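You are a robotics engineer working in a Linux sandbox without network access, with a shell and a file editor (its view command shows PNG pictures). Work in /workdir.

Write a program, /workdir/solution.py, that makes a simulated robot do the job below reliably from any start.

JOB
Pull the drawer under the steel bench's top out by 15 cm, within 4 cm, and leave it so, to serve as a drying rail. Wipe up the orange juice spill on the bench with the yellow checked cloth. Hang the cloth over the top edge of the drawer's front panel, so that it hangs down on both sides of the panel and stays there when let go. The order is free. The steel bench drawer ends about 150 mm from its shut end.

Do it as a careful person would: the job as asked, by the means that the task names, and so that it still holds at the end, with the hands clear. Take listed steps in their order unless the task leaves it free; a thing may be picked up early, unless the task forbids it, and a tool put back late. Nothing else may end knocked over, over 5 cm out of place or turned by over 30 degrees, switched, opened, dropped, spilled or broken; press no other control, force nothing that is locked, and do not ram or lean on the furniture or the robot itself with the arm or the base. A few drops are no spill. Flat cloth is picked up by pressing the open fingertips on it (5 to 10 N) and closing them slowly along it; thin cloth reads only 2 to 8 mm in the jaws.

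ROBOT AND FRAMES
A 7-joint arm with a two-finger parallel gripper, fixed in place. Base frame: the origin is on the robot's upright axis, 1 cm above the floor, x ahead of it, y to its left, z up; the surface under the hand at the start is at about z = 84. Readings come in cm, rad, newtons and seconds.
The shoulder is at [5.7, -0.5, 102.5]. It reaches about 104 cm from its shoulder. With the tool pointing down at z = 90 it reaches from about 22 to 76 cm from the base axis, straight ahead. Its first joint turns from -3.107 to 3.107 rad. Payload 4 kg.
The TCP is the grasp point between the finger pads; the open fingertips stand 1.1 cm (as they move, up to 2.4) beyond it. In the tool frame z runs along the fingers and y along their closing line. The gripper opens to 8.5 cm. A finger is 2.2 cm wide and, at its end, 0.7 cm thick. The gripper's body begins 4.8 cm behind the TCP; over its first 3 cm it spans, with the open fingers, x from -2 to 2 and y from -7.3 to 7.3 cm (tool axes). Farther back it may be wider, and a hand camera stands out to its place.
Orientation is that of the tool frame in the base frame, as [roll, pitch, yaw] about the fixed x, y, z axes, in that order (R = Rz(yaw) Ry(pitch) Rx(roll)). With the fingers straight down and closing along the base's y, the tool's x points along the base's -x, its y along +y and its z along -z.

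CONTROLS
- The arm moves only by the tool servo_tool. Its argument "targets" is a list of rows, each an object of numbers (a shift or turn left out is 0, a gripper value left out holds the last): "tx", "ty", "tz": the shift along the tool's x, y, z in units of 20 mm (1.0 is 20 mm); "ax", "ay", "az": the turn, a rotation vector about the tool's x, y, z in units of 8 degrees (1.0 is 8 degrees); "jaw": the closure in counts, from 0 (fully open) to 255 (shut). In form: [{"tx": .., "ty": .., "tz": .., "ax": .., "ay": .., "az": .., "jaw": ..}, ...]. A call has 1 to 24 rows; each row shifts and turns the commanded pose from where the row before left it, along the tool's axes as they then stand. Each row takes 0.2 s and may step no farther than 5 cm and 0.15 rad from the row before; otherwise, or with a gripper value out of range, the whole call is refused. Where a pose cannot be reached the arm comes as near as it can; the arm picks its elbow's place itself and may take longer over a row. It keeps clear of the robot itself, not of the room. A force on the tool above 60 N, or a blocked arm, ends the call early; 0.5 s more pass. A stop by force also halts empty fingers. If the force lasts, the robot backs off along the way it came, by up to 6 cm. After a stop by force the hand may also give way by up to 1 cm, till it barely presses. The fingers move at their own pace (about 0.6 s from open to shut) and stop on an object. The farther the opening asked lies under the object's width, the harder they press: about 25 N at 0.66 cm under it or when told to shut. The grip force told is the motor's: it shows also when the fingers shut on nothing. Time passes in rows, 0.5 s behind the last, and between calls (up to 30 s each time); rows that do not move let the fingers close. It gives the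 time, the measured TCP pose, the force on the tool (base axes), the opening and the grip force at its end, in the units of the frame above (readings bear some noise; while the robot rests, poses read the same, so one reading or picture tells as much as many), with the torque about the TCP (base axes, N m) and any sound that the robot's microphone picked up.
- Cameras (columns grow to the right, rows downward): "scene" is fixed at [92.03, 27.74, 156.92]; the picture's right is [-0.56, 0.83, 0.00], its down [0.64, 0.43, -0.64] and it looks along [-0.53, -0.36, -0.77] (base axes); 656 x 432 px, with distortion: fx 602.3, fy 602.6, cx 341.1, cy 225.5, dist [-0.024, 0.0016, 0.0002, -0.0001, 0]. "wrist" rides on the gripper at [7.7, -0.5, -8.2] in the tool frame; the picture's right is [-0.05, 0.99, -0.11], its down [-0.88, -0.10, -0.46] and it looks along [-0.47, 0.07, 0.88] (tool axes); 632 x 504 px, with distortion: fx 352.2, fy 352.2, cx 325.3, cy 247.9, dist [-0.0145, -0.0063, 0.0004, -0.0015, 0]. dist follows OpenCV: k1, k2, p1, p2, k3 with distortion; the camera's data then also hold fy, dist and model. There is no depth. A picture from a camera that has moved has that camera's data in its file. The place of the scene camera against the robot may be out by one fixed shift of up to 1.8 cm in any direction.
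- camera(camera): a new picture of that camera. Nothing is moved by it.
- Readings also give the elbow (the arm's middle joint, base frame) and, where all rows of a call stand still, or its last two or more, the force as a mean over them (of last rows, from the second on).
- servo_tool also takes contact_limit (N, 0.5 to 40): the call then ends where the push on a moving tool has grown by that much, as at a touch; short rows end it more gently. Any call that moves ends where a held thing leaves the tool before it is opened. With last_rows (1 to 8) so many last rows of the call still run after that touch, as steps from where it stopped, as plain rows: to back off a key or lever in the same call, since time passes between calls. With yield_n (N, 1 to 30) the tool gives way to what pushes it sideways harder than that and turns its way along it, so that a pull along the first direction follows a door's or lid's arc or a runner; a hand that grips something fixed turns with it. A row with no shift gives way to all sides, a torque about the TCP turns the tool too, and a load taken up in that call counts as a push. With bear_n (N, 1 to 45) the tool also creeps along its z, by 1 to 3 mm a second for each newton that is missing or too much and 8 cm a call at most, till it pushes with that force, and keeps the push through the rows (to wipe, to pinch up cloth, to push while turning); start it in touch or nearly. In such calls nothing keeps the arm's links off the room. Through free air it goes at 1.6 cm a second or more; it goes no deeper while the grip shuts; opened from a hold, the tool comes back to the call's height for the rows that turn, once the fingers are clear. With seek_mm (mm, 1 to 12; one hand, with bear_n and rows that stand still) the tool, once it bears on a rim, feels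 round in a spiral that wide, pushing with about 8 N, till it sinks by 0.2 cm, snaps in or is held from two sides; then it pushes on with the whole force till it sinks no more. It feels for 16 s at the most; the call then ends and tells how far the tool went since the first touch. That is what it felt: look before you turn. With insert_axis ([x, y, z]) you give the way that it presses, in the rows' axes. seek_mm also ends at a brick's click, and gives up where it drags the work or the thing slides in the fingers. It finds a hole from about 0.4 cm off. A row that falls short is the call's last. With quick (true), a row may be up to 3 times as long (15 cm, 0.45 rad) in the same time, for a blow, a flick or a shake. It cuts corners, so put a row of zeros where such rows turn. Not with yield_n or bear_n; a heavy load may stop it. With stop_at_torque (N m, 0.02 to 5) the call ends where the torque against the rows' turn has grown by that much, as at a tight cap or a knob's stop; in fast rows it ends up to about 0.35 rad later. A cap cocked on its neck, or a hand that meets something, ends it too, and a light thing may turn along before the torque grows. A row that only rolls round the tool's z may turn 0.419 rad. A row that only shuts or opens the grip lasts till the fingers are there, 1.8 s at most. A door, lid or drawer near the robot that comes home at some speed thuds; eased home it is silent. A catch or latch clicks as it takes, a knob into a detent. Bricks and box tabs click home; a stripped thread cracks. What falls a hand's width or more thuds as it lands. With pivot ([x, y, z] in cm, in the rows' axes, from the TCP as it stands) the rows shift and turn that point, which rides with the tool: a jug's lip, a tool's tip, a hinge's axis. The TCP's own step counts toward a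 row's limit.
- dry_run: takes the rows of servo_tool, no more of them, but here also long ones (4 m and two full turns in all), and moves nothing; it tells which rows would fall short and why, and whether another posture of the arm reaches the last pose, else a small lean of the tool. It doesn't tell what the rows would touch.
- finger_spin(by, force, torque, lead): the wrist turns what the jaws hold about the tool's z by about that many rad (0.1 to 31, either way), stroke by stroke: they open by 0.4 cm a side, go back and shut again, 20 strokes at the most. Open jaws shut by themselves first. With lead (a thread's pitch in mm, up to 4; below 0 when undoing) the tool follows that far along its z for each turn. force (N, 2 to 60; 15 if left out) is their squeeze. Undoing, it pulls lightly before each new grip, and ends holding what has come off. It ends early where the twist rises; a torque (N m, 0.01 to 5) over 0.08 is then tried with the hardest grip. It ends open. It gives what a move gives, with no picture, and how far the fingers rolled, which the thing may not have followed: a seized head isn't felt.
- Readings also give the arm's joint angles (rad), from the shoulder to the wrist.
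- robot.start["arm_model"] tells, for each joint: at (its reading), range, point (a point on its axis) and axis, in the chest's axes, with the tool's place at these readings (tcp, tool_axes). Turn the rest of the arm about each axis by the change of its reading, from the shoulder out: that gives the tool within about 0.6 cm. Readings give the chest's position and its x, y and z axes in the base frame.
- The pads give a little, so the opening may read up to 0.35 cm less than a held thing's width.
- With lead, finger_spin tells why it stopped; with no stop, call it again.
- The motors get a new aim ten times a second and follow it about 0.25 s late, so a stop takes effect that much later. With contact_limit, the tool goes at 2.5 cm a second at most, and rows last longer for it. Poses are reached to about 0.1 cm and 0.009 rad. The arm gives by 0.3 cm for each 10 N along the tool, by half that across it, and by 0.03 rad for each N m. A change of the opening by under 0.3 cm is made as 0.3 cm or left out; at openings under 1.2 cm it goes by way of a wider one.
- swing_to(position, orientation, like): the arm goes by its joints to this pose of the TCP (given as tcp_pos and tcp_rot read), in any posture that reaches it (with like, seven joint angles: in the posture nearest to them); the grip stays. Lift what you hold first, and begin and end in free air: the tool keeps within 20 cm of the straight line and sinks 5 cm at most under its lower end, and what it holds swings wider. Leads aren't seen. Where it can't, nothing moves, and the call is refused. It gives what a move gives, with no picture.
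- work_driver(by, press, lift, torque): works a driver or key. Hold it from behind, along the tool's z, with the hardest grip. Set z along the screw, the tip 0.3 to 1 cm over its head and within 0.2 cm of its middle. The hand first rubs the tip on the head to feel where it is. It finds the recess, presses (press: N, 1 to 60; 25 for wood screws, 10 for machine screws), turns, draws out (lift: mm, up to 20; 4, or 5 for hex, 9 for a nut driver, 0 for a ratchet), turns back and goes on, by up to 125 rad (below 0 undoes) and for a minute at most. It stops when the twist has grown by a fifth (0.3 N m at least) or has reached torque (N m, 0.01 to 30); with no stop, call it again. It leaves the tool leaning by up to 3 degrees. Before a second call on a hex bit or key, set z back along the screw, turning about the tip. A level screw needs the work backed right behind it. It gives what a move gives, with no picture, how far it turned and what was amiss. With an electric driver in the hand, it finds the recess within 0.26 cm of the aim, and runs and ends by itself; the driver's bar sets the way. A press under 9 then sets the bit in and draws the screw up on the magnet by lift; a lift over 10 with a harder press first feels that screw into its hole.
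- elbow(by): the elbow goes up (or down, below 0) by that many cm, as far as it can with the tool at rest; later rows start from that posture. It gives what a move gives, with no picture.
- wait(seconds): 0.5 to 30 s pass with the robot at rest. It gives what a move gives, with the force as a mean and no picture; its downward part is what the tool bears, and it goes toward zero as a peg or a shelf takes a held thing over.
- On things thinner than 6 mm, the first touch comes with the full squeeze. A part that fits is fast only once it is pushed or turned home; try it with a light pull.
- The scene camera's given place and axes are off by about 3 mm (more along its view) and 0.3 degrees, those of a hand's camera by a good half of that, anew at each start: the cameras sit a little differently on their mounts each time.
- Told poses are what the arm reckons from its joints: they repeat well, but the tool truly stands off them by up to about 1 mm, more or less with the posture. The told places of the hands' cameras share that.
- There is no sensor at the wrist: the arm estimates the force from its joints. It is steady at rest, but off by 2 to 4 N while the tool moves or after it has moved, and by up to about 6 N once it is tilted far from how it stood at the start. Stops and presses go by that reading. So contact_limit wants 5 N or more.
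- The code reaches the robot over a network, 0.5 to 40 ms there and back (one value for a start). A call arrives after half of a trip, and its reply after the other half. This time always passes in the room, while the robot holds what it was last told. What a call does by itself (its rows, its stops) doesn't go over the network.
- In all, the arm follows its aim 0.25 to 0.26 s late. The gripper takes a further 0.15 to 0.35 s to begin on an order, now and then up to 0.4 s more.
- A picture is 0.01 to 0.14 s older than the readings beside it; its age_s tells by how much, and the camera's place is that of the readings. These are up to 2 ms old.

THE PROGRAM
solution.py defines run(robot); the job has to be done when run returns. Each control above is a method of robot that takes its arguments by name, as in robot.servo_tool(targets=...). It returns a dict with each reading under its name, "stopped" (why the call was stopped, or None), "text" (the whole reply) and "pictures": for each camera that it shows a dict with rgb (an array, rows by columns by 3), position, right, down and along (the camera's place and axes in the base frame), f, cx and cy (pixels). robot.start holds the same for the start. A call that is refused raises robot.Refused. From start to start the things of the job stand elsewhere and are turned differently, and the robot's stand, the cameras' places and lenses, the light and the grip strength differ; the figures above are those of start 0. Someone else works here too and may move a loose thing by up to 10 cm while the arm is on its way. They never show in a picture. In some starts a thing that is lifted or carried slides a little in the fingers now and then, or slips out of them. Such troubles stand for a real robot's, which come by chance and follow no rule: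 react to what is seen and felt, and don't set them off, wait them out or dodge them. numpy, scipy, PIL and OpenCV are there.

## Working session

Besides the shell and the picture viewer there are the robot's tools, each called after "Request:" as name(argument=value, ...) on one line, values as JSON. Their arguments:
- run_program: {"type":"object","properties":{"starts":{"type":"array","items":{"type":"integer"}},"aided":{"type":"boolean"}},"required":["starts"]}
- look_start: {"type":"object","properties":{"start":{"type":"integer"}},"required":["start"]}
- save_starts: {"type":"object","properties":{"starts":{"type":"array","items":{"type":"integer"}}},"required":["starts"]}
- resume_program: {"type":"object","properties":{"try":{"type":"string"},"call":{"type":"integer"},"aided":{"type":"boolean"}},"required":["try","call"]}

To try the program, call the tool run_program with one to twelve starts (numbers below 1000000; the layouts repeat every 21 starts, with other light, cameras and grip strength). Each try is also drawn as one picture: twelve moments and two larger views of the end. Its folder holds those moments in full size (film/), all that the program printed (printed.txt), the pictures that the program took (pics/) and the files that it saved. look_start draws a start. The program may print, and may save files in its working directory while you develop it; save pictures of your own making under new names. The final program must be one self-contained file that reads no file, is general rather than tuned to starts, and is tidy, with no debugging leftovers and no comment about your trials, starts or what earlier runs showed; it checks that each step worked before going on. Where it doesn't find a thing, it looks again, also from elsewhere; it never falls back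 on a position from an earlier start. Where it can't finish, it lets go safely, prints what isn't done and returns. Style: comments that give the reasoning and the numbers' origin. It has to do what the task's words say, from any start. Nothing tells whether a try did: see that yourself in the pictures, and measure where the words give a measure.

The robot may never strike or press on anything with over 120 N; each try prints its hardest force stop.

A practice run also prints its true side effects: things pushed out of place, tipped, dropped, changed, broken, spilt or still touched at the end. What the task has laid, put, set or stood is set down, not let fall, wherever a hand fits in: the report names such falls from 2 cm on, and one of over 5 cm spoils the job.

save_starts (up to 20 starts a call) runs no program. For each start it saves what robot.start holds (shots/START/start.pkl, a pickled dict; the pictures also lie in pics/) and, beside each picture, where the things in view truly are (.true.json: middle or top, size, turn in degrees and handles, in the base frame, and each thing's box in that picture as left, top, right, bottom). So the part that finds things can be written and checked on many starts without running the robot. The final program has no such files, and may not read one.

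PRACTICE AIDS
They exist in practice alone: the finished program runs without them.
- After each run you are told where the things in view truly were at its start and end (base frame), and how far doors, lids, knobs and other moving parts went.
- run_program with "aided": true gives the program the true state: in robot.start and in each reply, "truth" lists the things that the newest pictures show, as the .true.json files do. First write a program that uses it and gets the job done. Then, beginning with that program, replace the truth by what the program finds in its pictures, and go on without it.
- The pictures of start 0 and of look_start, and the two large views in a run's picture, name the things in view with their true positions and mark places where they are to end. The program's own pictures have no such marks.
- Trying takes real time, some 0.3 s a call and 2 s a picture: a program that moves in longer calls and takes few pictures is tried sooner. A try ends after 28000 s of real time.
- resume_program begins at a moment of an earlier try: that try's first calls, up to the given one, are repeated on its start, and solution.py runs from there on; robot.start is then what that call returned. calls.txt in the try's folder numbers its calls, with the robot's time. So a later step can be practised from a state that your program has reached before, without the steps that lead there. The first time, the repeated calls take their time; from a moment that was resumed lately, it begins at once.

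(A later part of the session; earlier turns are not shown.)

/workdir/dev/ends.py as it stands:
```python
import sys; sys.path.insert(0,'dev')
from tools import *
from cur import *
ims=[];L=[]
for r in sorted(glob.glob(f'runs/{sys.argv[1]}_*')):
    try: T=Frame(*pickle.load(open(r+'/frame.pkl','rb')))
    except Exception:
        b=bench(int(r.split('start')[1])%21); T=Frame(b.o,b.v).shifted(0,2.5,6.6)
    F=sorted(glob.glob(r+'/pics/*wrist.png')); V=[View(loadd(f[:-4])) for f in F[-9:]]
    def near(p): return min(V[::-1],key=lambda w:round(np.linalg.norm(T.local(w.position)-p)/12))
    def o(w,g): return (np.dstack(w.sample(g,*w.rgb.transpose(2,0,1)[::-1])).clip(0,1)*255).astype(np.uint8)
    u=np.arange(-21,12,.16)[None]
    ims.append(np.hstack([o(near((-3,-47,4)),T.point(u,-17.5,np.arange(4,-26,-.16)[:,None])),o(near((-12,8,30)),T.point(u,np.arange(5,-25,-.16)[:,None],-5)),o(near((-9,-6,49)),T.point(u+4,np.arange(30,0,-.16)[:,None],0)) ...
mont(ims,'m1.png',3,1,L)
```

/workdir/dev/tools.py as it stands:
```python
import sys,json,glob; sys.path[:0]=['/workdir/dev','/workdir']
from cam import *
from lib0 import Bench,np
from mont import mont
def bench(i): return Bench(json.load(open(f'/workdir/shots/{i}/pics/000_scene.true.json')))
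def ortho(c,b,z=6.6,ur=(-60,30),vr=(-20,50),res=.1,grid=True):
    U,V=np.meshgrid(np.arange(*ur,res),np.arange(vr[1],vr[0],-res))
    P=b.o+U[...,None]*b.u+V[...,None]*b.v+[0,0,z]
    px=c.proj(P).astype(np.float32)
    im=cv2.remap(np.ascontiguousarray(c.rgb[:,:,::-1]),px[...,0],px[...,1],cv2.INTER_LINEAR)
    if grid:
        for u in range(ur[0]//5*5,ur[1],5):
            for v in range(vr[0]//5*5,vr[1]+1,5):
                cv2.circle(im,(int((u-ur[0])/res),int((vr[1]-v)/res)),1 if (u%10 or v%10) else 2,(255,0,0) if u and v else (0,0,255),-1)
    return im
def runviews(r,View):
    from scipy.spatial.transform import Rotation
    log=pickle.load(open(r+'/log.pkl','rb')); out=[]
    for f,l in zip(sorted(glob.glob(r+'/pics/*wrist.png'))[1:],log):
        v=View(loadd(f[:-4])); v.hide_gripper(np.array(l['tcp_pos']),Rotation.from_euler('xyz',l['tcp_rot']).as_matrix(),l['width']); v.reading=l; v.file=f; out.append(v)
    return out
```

Request:
run_program(starts=[21264,30135,30098,30115,30140,30137,30095,30031,30064,30131,30072,30020])

```text
start 21264: the program ran to its end; ended at 130 s after 57 calls; force stops 0; side effects: none; picture: runs/044_start21264/film.png
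truly, at the start (base frame, cm): steel bench drawer middle [70.3, 6.0, 70.0], slid to 0.0 (shut 0.0, open 60.5); cleaning cloth middle [42.8, 21.4, 84.5], its own corners [[19.3, 19.8, 84.0], [43.8, -1.3, 84.0], [65.3, 22.7, 84.5], [40.9, 43.7, 84.7]], 100% lying open
truly, at the end (base frame, cm): steel bench drawer middle [60.7, -5.4, 70.0], slid to 14.95 (shut 0.0, open 60.5); cleaning cloth middle [43.4, -17.6, 76.6], its own corners [[48.5, -13.2, 66.4], [45.9, -23.1, 79.5], [47.3, -24.7, 79.5], [49.9, -13.5, 66.4]], 17% lying open; used paper cup middle [75.6, 12.0, 87.1], turned -60.0 degrees; teaspoon middle [48.8, -3.0, 66.8], turned 50.0 degrees; teaspoon middle [43.2, 1.8, 66.8], turned 50.0 degrees; teaspoon middle [51.6, -5.4, 66.8], turned 50.0 degrees; bread crumb middle [53.7, 34.6, 84.5], turned 136.0 degrees; bread crumb middle [49.8, 35.1, 84.5], turned -110.0 degrees; bread crumb middle [42.5, 35.0, 84.5], turned 32.0 degrees; teaspoon middle [54.4, -7.8, 66.8], turned 50.0 degrees; fork middle [59.7, -9.6, 67.2], turned 50.0 degrees; bread crumb middle [52.9, 38.3, 84.5], turned 152.0 degrees; bread crumb middle [59.1, 37.4, 84.4], turned 117.0 degrees; fork middle [62.6, -12.1, 67.2], turned 50.0 degrees; fork middle [65.5, -14.6, 67.2], turned 50.0 degrees
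truly, parts that move: steel bench drawer slides from 0 (shut) to 605 (open) mm: 0 at the start, 0 to 149.5 on the way, 149.5 at the end; cleaning pail handle turns from 93 (shut) to -93 (open) degrees: 93 at the start, 93 to 93 on the way, 93 at the end; pump bottle of dish soap pump slides from 0 (shut) to 13 (open) mm: -0 at the start, -0 to -0 on the way, -0 at the end
Done.

start 30135: the program ran to its end; ended at 107 s after 51 calls; force stops 0; side effects: none; picture: runs/044_start30135/film.png
truly, at the start (base frame, cm): steel bench drawer middle [81.3, 1.1, 69.9], slid to 0.0 (shut 0.0, open 60.5); cleaning cloth middle [53.3, 15.6, 84.3], its own corners [[29.8, 13.3, 83.8], [55.0, -7.1, 83.8], [75.8, 17.6, 84.3], [50.7, 37.9, 84.6]], 100% lying open; used paper cup middle [84.0, 7.6, 87.0], turned -67.0 degrees; bread crumb middle [65.2, 29.1, 84.3], turned 71.0 degrees
truly, at the end (base frame, cm): steel bench drawer middle [72.0, -10.7, 69.9], slid to 15.0 (shut 0.0, open 60.5); cleaning cloth middle [55.0, -22.9, 76.1], its own corners [[63.4, -21.0, 66.2], [59.1, -30.1, 79.4], [60.2, -31.4, 72.8], [58.1, -16.2, 66.2]], 19% lying open; used paper cup middle [84.0, 7.6, 87.0], turned -67.0 degrees; teaspoon middle [57.1, -6.3, 66.6], turned 51.0 degrees; teaspoon middle [53.8, -5.0, 66.6], turned 60.0 degrees; teaspoon middle [60.0, -8.6, 66.6], turned 51.0 degrees; teaspoon middle [62.9, -10.9, 66.6], turned 51.0 degrees; teaspoon middle [65.8, -13.2, 66.6], turned 51.0 degrees; pump bottle of dish soap pump middle [79.4, 31.8, 99.9], slid to -0.0 (shut 0.0, open 1.3); fork middle [71.1, -14.9, 67.0], turned 51.0 degrees; pump bottle of dish soap middle [80.1, 31.1, 90.9], turned -42.0 degrees; fork middle [74.1, -17.3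, 67.0], turned 51.0 degrees; fork middle [77.1, -19.7, 67.0], turned 51.0 degrees
truly, parts that move: steel bench drawer slides from 0 (shut) to 605 (open) mm: 0 at the start, 0 to 150 on the way, 150 at the end; cleaning pail handle turns from 93 (shut) to -93 (open) degrees: 93 at the start, 93 to 93 on the way, 93 at the end; pump bottle of dish soap pump slides from 0 (shut) to 13 (open) mm: -0 at the start, -0 to -0 on the way, -0 at the end
Done.

start 30098: the program ran to its end; ended at 116 s after 51 calls; force stops 0; side effects: none; picture: runs/044_start30098/film.png
truly, at the start (base frame, cm): steel bench drawer middle [73.7, 49.5, 70.3], slid to 0.0 (shut 0.0, open 60.5); cleaning cloth middle [42.2, 47.1, 84.8], its own corners [[23.5, 32.8, 84.3], [55.5, 28.7, 84.3], [60.2, 60.7, 84.8], [28.3, 64.6, 85.8]], 100% lying open
truly, at the end (base frame, cm): steel bench drawer middle [71.9, 34.6, 70.3], slid to 14.98 (shut 0.0, open 60.5); cleaning cloth middle [64.7, 15.7, 76.6], its own corners [[68.9, 18.4, 66.7], [72.8, 10.1, 76.6], [73.5, 9.0, 75.3], [62.3, 25.4, 66.7]], 18% lying open; used paper cup middle [67.5, 64.7, 87.4], turned -19.0 degrees; teaspoon middle [57.0, 30.5, 67.1], turned 83.0 degrees; teaspoon middle [60.7, 30.1, 67.1], turned 83.0 degrees; teaspoon middle [53.3, 30.9, 67.1], turned 83.0 degrees; teaspoon middle [64.1, 26.8, 67.1], turned 82.0 degrees; teaspoon middle [68.0, 29.2, 67.1], turned 83.0 degrees; fork middle [73.4, 30.6, 67.5], turned 83.0 degrees; fork middle [77.2, 30.1, 67.5], turned 83.0 degrees; fork middle [80.9, 29.7, 67.5], turned 83.0 degrees
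truly, parts that move: steel bench drawer slides from 0 (shut) to 605 (open) mm: 0 at the start, 0 to 149.8 on the way, 149.8 at the end; cleaning pail handle turns from 93 (shut) to -93 (open) degrees: 93 at the start, 93 to 93 on the way, 93 at the end; pump bottle of dish soap pump slides from 0 (shut) to 13 (open) mm: -0 at the start, -0 to -0 on the way, -0 at the end
Done.

start 30115: the program ran to its end; ended at 108 s after 51 calls; force stops 0; side effects: none; picture: runs/044_start30115/film.png
truly, at the start (base frame, cm): steel bench drawer middle [56.1, -61.3, 71.4], slid to 0.0 (shut 0.0, open 60.5); cleaning cloth middle [49.5, -30.5, 85.8], its own corners [[32.8, -13.8, 85.3], [33.1, -46.2, 85.3], [65.4, -46.5, 85.8], [65.0, -14.3, 85.9]], 100% lying open
truly, at the end (base frame, cm): steel bench drawer middle [41.2, -61.6, 71.4], slid to 14.92 (shut 0.0, open 60.5); cleaning cloth middle [21.0, -56.8, 77.8], its own corners [[26.7, -62.9, 67.7], [17.9, -66.2, 75.4], [17.3, -66.8, 77.1], [29.8, -49.5, 67.8]], 20% lying open; used paper cup middle [57.1, -55.8, 88.5], turned -108.0 degrees; pump bottle of dish soap pump middle [73.2, -37.0, 101.4], slid to -0.0 (shut 0.0, open 1.3); teaspoon middle [35.1, -47.4, 68.1], turned 1.0 degrees; teaspoon middle [35.0, -43.7, 68.1], turned 1.0 degrees; teaspoon middle [32.9, -50.6, 68.1], turned -4.0 degrees; teaspoon middle [35.2, -54.8, 68.1], turned 1.0 degrees; teaspoon middle [35.3, -58.5, 68.1], turned 1.0 degrees; pump bottle of dish soap middle [73.4, -38.0, 92.4], turned -81.0 degrees; fork middle [37.4, -63.6, 68.5], turned 1.0 degrees; used fork middle [61.5, -73.2, 86.6], turned -93.0 degrees; fork middle [37.4, -67.4, 68.5], turned 1.0 degrees; fork middle [37.5, -71.2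, 68.5], turned 1.0 degrees; used teaspoon middle [67.0, -73.2, 86.2], turned -81.0 degrees; lid middle [78.0, -26.7, 106.5], turned -90.0 degrees
truly, parts that move: steel bench drawer slides from 0 (shut) to 605 (open) mm: 0 at the start, 0 to 149.2 on the way, 149.2 at the end; pump bottle of dish soap pump slides from 0 (shut) to 13 (open) mm: -0 at the start, -0 to -0 on the way, -0 at the end; cleaning pail handle turns from 93 (shut) to -93 (open) degrees: 93 at the start, 93 to 93 on the way, 93 at the end
Done.

start 30140: the program ran to its end; ended at 113 s after 51 calls; force stops 0; side effects: none; picture: runs/044_start30140/film.png
truly, at the start (base frame, cm): steel bench drawer middle [73.7, 49.5, 70.3], slid to 0.0 (shut 0.0, open 60.5); cleaning cloth middle [42.2, 47.1, 84.8], its own corners [[23.5, 32.8, 84.3], [55.5, 28.7, 84.3], [60.2, 60.7, 84.8], [28.3, 64.6, 85.8]], 100% lying open
truly, at the end (base frame, cm): steel bench drawer middle [71.9, 34.8, 70.3], slid to 14.82 (shut 0.0, open 60.5); cleaning cloth middle [64.2, 15.9, 76.8], its own corners [[67.3, 21.0, 66.8], [73.2, 13.5, 79.8], [72.0, 10.0, 78.6], [59.6, 19.4, 66.7]], 17% lying open; bread crumb middle [43.5, 59.0, 84.8], turned 50.0 degrees; bread crumb middle [42.6, 61.9, 84.8], turned 154.0 degrees; teaspoon middle [57.0, 30.7, 67.1], turned 83.0 degrees; teaspoon middle [53.3, 31.1, 67.1], turned 83.0 degrees; teaspoon middle [60.7, 30.2, 67.1], turned 83.0 degrees; teaspoon middle [64.1, 27.0, 67.1], turned 82.0 degrees; bread crumb middle [33.9, 59.2, 84.8], turned 45.0 degrees; bread crumb middle [45.2, 66.4, 84.7], turned 146.0 degrees; teaspoon middle [68.0, 29.4, 67.1], turned 83.0 degrees; bread crumb middle [38.9, 64.5, 84.8], turned -164.0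 degrees; bread crumb middle [41.0, 66.2, 84.8], turned 109.0 degrees; bread crumb middle [35.0, 63.1, 84.8], turned 170.0 degrees; fork middle [73.4, 30.7, 67.5], turned 83.0 degrees; fork middle [77.2, 30.3, 67.5], turned 83.0 degrees
truly, parts that move: steel bench drawer slides from 0 (shut) to 605 (open) mm: 0 at the start, 0 to 148.2 on the way, 148.2 at the end; cleaning pail handle turns from 93 (shut) to -93 (open) degrees: 93 at the start, 93 to 93 on the way, 93 at the end
Done.

start 30137: the program ran to its end; ended at 110 s after 51 calls; force stops 0; side effects: none; picture: runs/044_start30137/film.png
truly, at the start (base frame, cm): steel bench drawer middle [84.9, 2.0, 69.9], slid to 0.0 (shut 0.0, open 60.5); cleaning cloth middle [57.2, 17.0, 84.4], its own corners [[33.7, 15.1, 83.9], [58.5, -5.6, 83.9], [79.7, 18.7, 84.4], [55.0, 39.3, 85.0]], 100% lying open
truly, at the end (base frame, cm): steel bench drawer middle [75.5, -9.4, 69.9], slid to 14.81 (shut 0.0, open 60.5); cleaning cloth middle [59.0, -21.5, 74.8], its own corners [[59.1, -18.2, 66.4], [64.2, -30.5, 71.0], [63.8, -31.2, 68.2], [69.0, -20.7, 66.7]], 23% lying open; used paper cup middle [90.5, 9.0, 87.0], turned -75.0 degrees; teaspoon middle [60.8, -4.8, 66.7], turned 50.0 degrees; teaspoon middle [57.9, -2.4, 66.7], turned 50.0 degrees; teaspoon middle [63.6, -7.1, 66.7], turned 50.0 degrees; teaspoon middle [66.5, -9.5, 66.7], turned 50.0 degrees; teaspoon middle [69.3, -11.9, 66.7], turned 50.0 degrees; fork middle [74.6, -13.6, 67.1], turned 50.0 degrees; fork middle [77.5, -16.1, 67.1], turned 50.0 degrees
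truly, parts that move: steel bench drawer slides from 0 (shut) to 605 (open) mm: 0 at the start, 0 to 148.1 on the way, 148.1 at the end; cleaning pail handle turns from 93 (shut) to -93 (open) degrees: 93 at the start, 93 to 93 on the way, 93 at the end; pump bottle of dish soap pump slides from 0 (shut) to 13 (open) mm: -0 at the start, -0 to -0 on the way, -0 at the end
Done.

start 30095: the program ran to its end; ended at 126 s after 56 calls; force stops 0; side effects: none; picture: runs/044_start30095/film.png
truly, at the start (base frame, cm): steel bench drawer middle [84.9, 2.0, 69.9], slid to 0.0 (shut 0.0, open 60.5); cleaning cloth middle [57.2, 17.0, 84.4], its own corners [[33.7, 15.1, 83.9], [58.5, -5.6, 83.9], [79.7, 18.7, 84.4], [55.0, 39.3, 85.0]], 100% lying open; bread crumb middle [66.0, 32.0, 84.4], turned 94.0 degrees; bread crumb middle [69.4, 30.3, 84.4], turned 63.0 degrees; bread crumb middle [62.2, 41.7, 84.5], turned 126.0 degrees; bread crumb middle [70.0, 36.4, 84.3], turned 74.0 degrees
truly, at the end (base frame, cm): steel bench drawer middle [75.6, -9.3, 69.9], slid to 14.72 (shut 0.0, open 60.5); cleaning cloth middle [58.1, -21.0, 75.4], its own corners [[61.2, -13.8, 66.3], [58.2, -25.6, 74.6], [63.0, -28.1, 74.4], [64.8, -15.7, 66.3]], 25% lying open; used paper cup middle [90.5, 9.0, 87.0], turned -75.0 degrees; bread crumb middle [63.8, 27.8, 84.4], turned 30.0 degrees; teaspoon middle [60.8, -4.7, 66.7], turned 50.0 degrees; teaspoon middle [63.7, -7.1, 66.7], turned 50.0 degrees; teaspoon middle [58.0, -2.4, 66.7], turned 50.0 degrees; teaspoon middle [66.5, -9.4, 66.7], turned 50.0 degrees; teaspoon middle [69.5, -11.9, 66.7], turned 52.0 degrees; bread crumb middle [69.4, 30.3, 84.4], turned 63.0 degrees; bread crumb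 middle [60.0, 31.1, 84.4], turned 90.0 degrees; bread crumb middle [66.0, 32.0, 84.4], turned 94.0 degrees; fork middle [74.7, -13.6, 67.1], turned 50.0 degrees; bread crumb middle [59.2, 32.9, 84.4], turned 61.0 degrees; fork middle [77.6, -16.0, 67.1], turned 50.0 degrees; fork middle [80.5, -18.4, 67.1], turned 50.0 degrees
truly, parts that move: steel bench drawer slides from 0 (shut) to 605 (open) mm: 0 at the start, 0 to 147.2 on the way, 147.2 at the end; cleaning pail handle turns from 93 (shut) to -93 (open) degrees: 93 at the start, 93 to 93 on the way, 93 at the end; pump bottle of dish soap pump slides from 0 (shut) to 13 (open) mm: -0 at the start, -0 to -0 on the way, -0 at the end
Done.

start 30031: the program ran to its end; ended at 108 s after 51 calls; force stops 0; side effects: none; picture: runs/044_start30031/film.png
truly, at the start (base frame, cm): steel bench drawer middle [56.1, -61.3, 71.4], slid to 0.0 (shut 0.0, open 60.5); cleaning cloth middle [49.5, -30.5, 85.8], its own corners [[32.8, -13.8, 85.3], [33.1, -46.2, 85.3], [65.4, -46.5, 85.8], [65.0, -14.3, 85.9]], 100% lying open; pump bottle of dish soap pump middle [73.2, -37.0, 101.4], slid to -0.0 (shut 0.0, open 1.3); bread crumb middle [67.4, -29.7, 85.9], turned 82.0 degrees; lid middle [78.0, -26.7, 106.5], turned -90.0 degrees; bread crumb middle [67.6, -20.5, 85.9], turned 49.0 degrees; used paper cup middle [57.1, -55.8, 88.5], turned -108.0 degrees
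truly, at the end (base frame, cm): steel bench drawer middle [40.9, -61.6, 71.4], slid to 15.21 (shut 0.0, open 60.5); cleaning cloth middle [20.5, -56.0, 77.3], its own corners [[23.6, -54.8, 67.7], [17.2, -64.3, 79.3], [16.3, -66.0, 77.2], [28.4, -60.9, 67.9]], 19% lying open; used paper cup middle [57.4, -55.9, 88.5], turned -106.0 degrees; pump bottle of dish soap pump middle [73.2, -37.0, 101.4], slid to -0.0 (shut 0.0, open 1.3); teaspoon middle [34.8, -47.4, 68.1], turned 1.0 degrees; teaspoon middle [34.7, -43.7, 68.1], turned 1.0 degrees; teaspoon middle [32.6, -50.6, 68.1], turned -4.0 degrees; teaspoon middle [34.9, -54.8, 68.1], turned 1.0 degrees; teaspoon middle [35.0, -58.5, 68.1], turned 1.0 degrees; pump bottle of dish soap middle [73.4, -38.0, 92.4], turned -81.0 degrees; fork middle [37.1, -63.6, 68.5], turned 1.0 degrees; used fork middle [61.5, -73.2, 86.6], turned -93.0 degrees; fork middle [37.1, -67.4, 68.5], turned 1.0 degrees; fork middle [37.2, -71.2, 68.5], turned 1.0 degrees
truly, parts that move: steel bench drawer slides from 0 (shut) to 605 (open) mm: 0 at the start, 0 to 152.1 on the way, 152.1 at the end; pump bottle of dish soap pump slides from 0 (shut) to 13 (open) mm: -0 at the start, -0 to -0 on the way, -0 at the end; cleaning pail handle turns from 93 (shut) to -93 (open) degrees: 93 at the start, 93 to 93 on the way, 93 at the end
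Done.

start 30064: the program ran to its end; ended at 113 s after 51 calls; force stops 0; side effects: none; picture: runs/044_start30064/film.png
truly, at the start (base frame, cm): steel bench drawer middle [87.3, -7.9, 70.2], slid to 0.0 (shut 0.0, open 60.5); cleaning cloth middle [61.2, 9.7, 84.7], its own corners [[37.6, 10.2, 84.1], [60.2, -12.9, 84.2], [83.7, 9.2, 84.7], [61.1, 32.2, 84.8]], 100% lying open
truly, at the end (base frame, cm): steel bench drawer middle [76.9, -18.2, 70.2], slid to 14.64 (shut 0.0, open 60.5); cleaning cloth middle [59.0, -28.3, 76.5], its own corners [[69.8, -27.2, 66.8], [63.5, -38.4, 78.6], [62.3, -38.6, 77.4], [59.5, -18.2, 66.5]], 22% lying open; used paper cup middle [93.0, -0.5, 87.3], turned 10.0 degrees; teaspoon middle [62.6, -12.2, 67.0], turned 45.0 degrees; teaspoon middle [65.3, -14.8, 67.0], turned 45.0 degrees; teaspoon middle [61.3, -8.3, 67.0], turned 44.0 degrees; teaspoon middle [67.9, -17.5, 67.0], turned 45.0 degrees; teaspoon middle [70.5, -20.1, 67.0], turned 45.0 degrees; fork middle [75.6, -22.4, 67.3], turned 45.0 degrees; fork middle [78.2, -25.1, 67.3], turned 45.0 degrees; fork middle [80.9, -27.8, 67.3], turned 45.0 degrees
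truly, parts that move: steel bench drawer slides from 0 (shut) to 605 (open) mm: 0 at the start, 0 to 146.4 on the way, 146.4 at the end; cleaning pail handle turns from 93 (shut) to -93 (open) degrees: 93 at the start, 93 to 93 on the way, 93 at the end; pump bottle of dish soap pump slides from 0 (shut) to 13 (open) mm: -0 at the start, -0 to -0 on the way, -0 at the end
Done.

start 30131: the program ran to its end; ended at 114 s after 60 calls; force stops 0; side effects: none; picture: runs/044_start30131/film.png
truly, at the start (base frame, cm): steel bench drawer middle [66.9, 44.4, 70.8], slid to 0.0 (shut 0.0, open 60.5); cleaning cloth middle [36.1, 37.8, 85.3], its own corners [[19.4, 21.1, 84.8], [51.8, 21.4, 84.8], [52.1, 53.7, 85.3], [19.9, 53.4, 85.3]], 100% lying open; used paper cup middle [58.6, 52.4, 87.9], turned -23.0 degrees; bread crumb middle [37.8, 56.1, 85.2], turned 109.0 degrees; bread crumb middle [25.5, 55.4, 85.3], turned -132.0 degrees
truly, at the end (base frame, cm): steel bench drawer middle [67.2, 29.3, 70.8], slid to 15.1 (shut 0.0, open 60.5); cleaning cloth middle [62.6, 9.2, 77.1], its own corners [[69.3, 12.2, 67.2], [67.3, 8.3, 81.4], [68.9, 5.8, 79.2], [64.3, 17.2, 67.5]], 17% lying open; used paper cup middle [58.6, 52.4, 87.9], turned -23.0 degrees; bread crumb middle [34.4, 48.0, 85.3], turned 17.0 degrees; teaspoon middle [52.7, 25.0, 67.6], turned 84.0 degrees; teaspoon middle [56.7, 23.3, 67.6], turned 91.0 degrees; teaspoon middle [49.3, 23.2, 67.6], turned 91.0 degrees; bread crumb middle [32.5, 51.8, 85.3], turned 91.0 degrees; teaspoon middle [60.4, 23.4, 67.6], turned 91.0 degrees; bread crumb middle [37.8, 56.1, 85.2], turned 109.0 degrees; teaspoon middle [64.1, 23.4, 67.6], turned 91.0 degrees; fork middle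 [69.2, 25.5, 68.0], turned 91.0 degrees; pump bottle of dish soap middle [44.3, 64.9, 91.8], turned -48.0 degrees; fork middle [73.0, 25.6, 68.0], turned 91.0 degrees; fork middle [76.8, 25.7, 68.0], turned 91.0 degrees; bread crumb middle [25.9, 56.0, 85.3], turned -137.0 degrees
truly, parts that move: steel bench drawer slides from 0 (shut) to 605 (open) mm: 0 at the start, 0 to 151 on the way, 151 at the end; cleaning pail handle turns from 93 (shut) to -93 (open) degrees: 93 at the start, 93 to 93 on the way, 93 at the end; pump bottle of dish soap pump slides from 0 (shut) to 13 (open) mm: -0 at the start, -0 to -0 on the way, -0 at the end
Done.

start 30072: the program ran to its end; ended at 107 s after 51 calls; force stops 0; side effects: none; picture: runs/044_start30072/film.png
truly, at the start (base frame, cm): steel bench drawer middle [81.3, 1.1, 69.9], slid to 0.0 (shut 0.0, open 60.5); cleaning cloth middle [53.3, 15.6, 84.3], its own corners [[29.8, 13.3, 83.8], [55.0, -7.1, 83.8], [75.8, 17.6, 84.3], [50.7, 37.9, 84.6]], 100% lying open
truly, at the end (base frame, cm): steel bench drawer middle [71.9, -10.8, 69.9], slid to 15.14 (shut 0.0, open 60.5); cleaning cloth middle [54.7, -23.0, 75.8], its own corners [[57.2, -21.0, 66.2], [58.0, -30.4, 75.3], [57.7, -30.9, 74.4], [63.2, -18.0, 67.0]], 19% lying open; teaspoon middle [57.0, -6.4, 66.6], turned 51.0 degrees; teaspoon middle [59.9, -8.7, 66.6], turned 51.0 degrees; teaspoon middle [53.7, -5.2, 66.6], turned 60.0 degrees; teaspoon middle [62.8, -11.1, 66.6], turned 51.0 degrees; teaspoon middle [65.7, -13.4, 66.6], turned 51.0 degrees; fork middle [71.0, -15.0, 67.0], turned 51.0 degrees; fork middle [74.0, -17.4, 67.0], turned 51.0 degrees; fork middle [77.0, -19.8, 67.0], turned 51.0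 degrees
truly, parts that move: steel bench drawer slides from 0 (shut) to 605 (open) mm: 0 at the start, 0 to 151.4 on the way, 151.4 at the end; cleaning pail handle turns from 93 (shut) to -93 (open) degrees: 93 at the start, 93 to 93 on the way, 93 at the end; pump bottle of dish soap pump slides from 0 (shut) to 13 (open) mm: -0 at the start, -0 to -0 on the way, -0 at the end
Done.

start 30020: the program ran to its end; ended at 126 s after 57 calls; force stops 0; side effects: none; picture: runs/044_start30020/film.png
truly, at the start (base frame, cm): steel bench drawer middle [82.6, -13.0, 69.9], slid to 0.0 (shut 0.0, open 60.5); cleaning cloth middle [58.7, 7.5, 84.4], its own corners [[35.3, 10.7, 83.8], [55.1, -14.9, 83.8], [81.0, 4.4, 84.3], [61.2, 29.8, 84.6]], 100% lying open
truly, at the end (base frame, cm): steel bench drawer middle [71.0, -22.1, 69.9], slid to 14.77 (shut 0.0, open 60.5); cleaning cloth middle [52.2, -30.7, 75.9], its own corners [[58.5, -28.6, 66.2], [51.8, -35.3, 74.6], [54.4, -38.0, 74.8], [60.8, -27.8, 66.2]], 18% lying open; used paper cup middle [86.2, -4.2, 87.0], turned 6.0 degrees; teaspoon middle [55.3, -11.6, 66.7], turned 38.0 degrees; teaspoon middle [58.1, -20.9, 66.7], turned 25.0 degrees; teaspoon middle [64.4, -23.2, 66.7], turned 38.0 degrees; fork middle [69.2, -26.1, 67.0], turned 38.0 degrees; fork middle [71.6, -29.1, 67.0], turned 38.0 degrees; fork middle [73.9, -32.1, 67.0], turned 38.0 degrees
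truly, parts that move: steel bench drawer slides from 0 (shut) to 605 (open) mm: 0 at the start, 0 to 147.7 on the way, 147.7 at the end; cleaning pail handle turns from 93 (shut) to -93 (open) degrees: 93 at the start, 93 to 93 on the way, 93 at the end; pump bottle of dish soap pump slides from 0 (shut) to 13 (open) mm: -0 at the start, -0 to -0 on the way, -0 at the end
Done.
```

```bash
cd /workdir && cp solution.py dev/cur.py && python dev/ends.py 044 && for s in 21264 30095 30131 30020; do echo "== $s"; awk '{printf "%s ", substr($4,1,2)}' runs/044_start$s/calls.txt; echo; done; awk '{printf "%s ", substr($4,1,2)}' runs/044_start30135/calls.txt
```

```text
== 21264
sw ca sw ca sw ca sw ca sw ca se sw se se se se se se se sw ca sw ca sw ca sw ca sw ca sw se ca se se se se se se se se ca se se se se se ca se se se se se sw ca sw sw ca 
== 30095
sw ca sw ca sw ca sw ca sw ca se sw se se se se se se se sw ca sw ca sw ca sw ca sw ca sw se ca se se se se se se se se ca se se se se ca se se se se se sw ca sw sw ca 
== 30131
sw ca sw ca se se se se sw ca sw ca sw ca se sw se se se se se se se sw ca sw ca sw ca sw ca sw ca sw se ca se se se se se se se se se ca se se se se se sw ca sw sw ca 
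== 30020
sw ca sw ca sw ca sw ca sw ca se sw se se se se se se se sw ca sw ca sw ca sw ca sw ca sw se ca se se se se se se se se ca se se se se se ca se se se se se sw ca sw sw ca 
sw ca sw ca sw ca sw ca sw ca se sw se se se se se se se sw ca sw ca sw ca sw ca sw ca sw se ca se se se se se se se se ca se se se se se sw ca sw sw ca 
```

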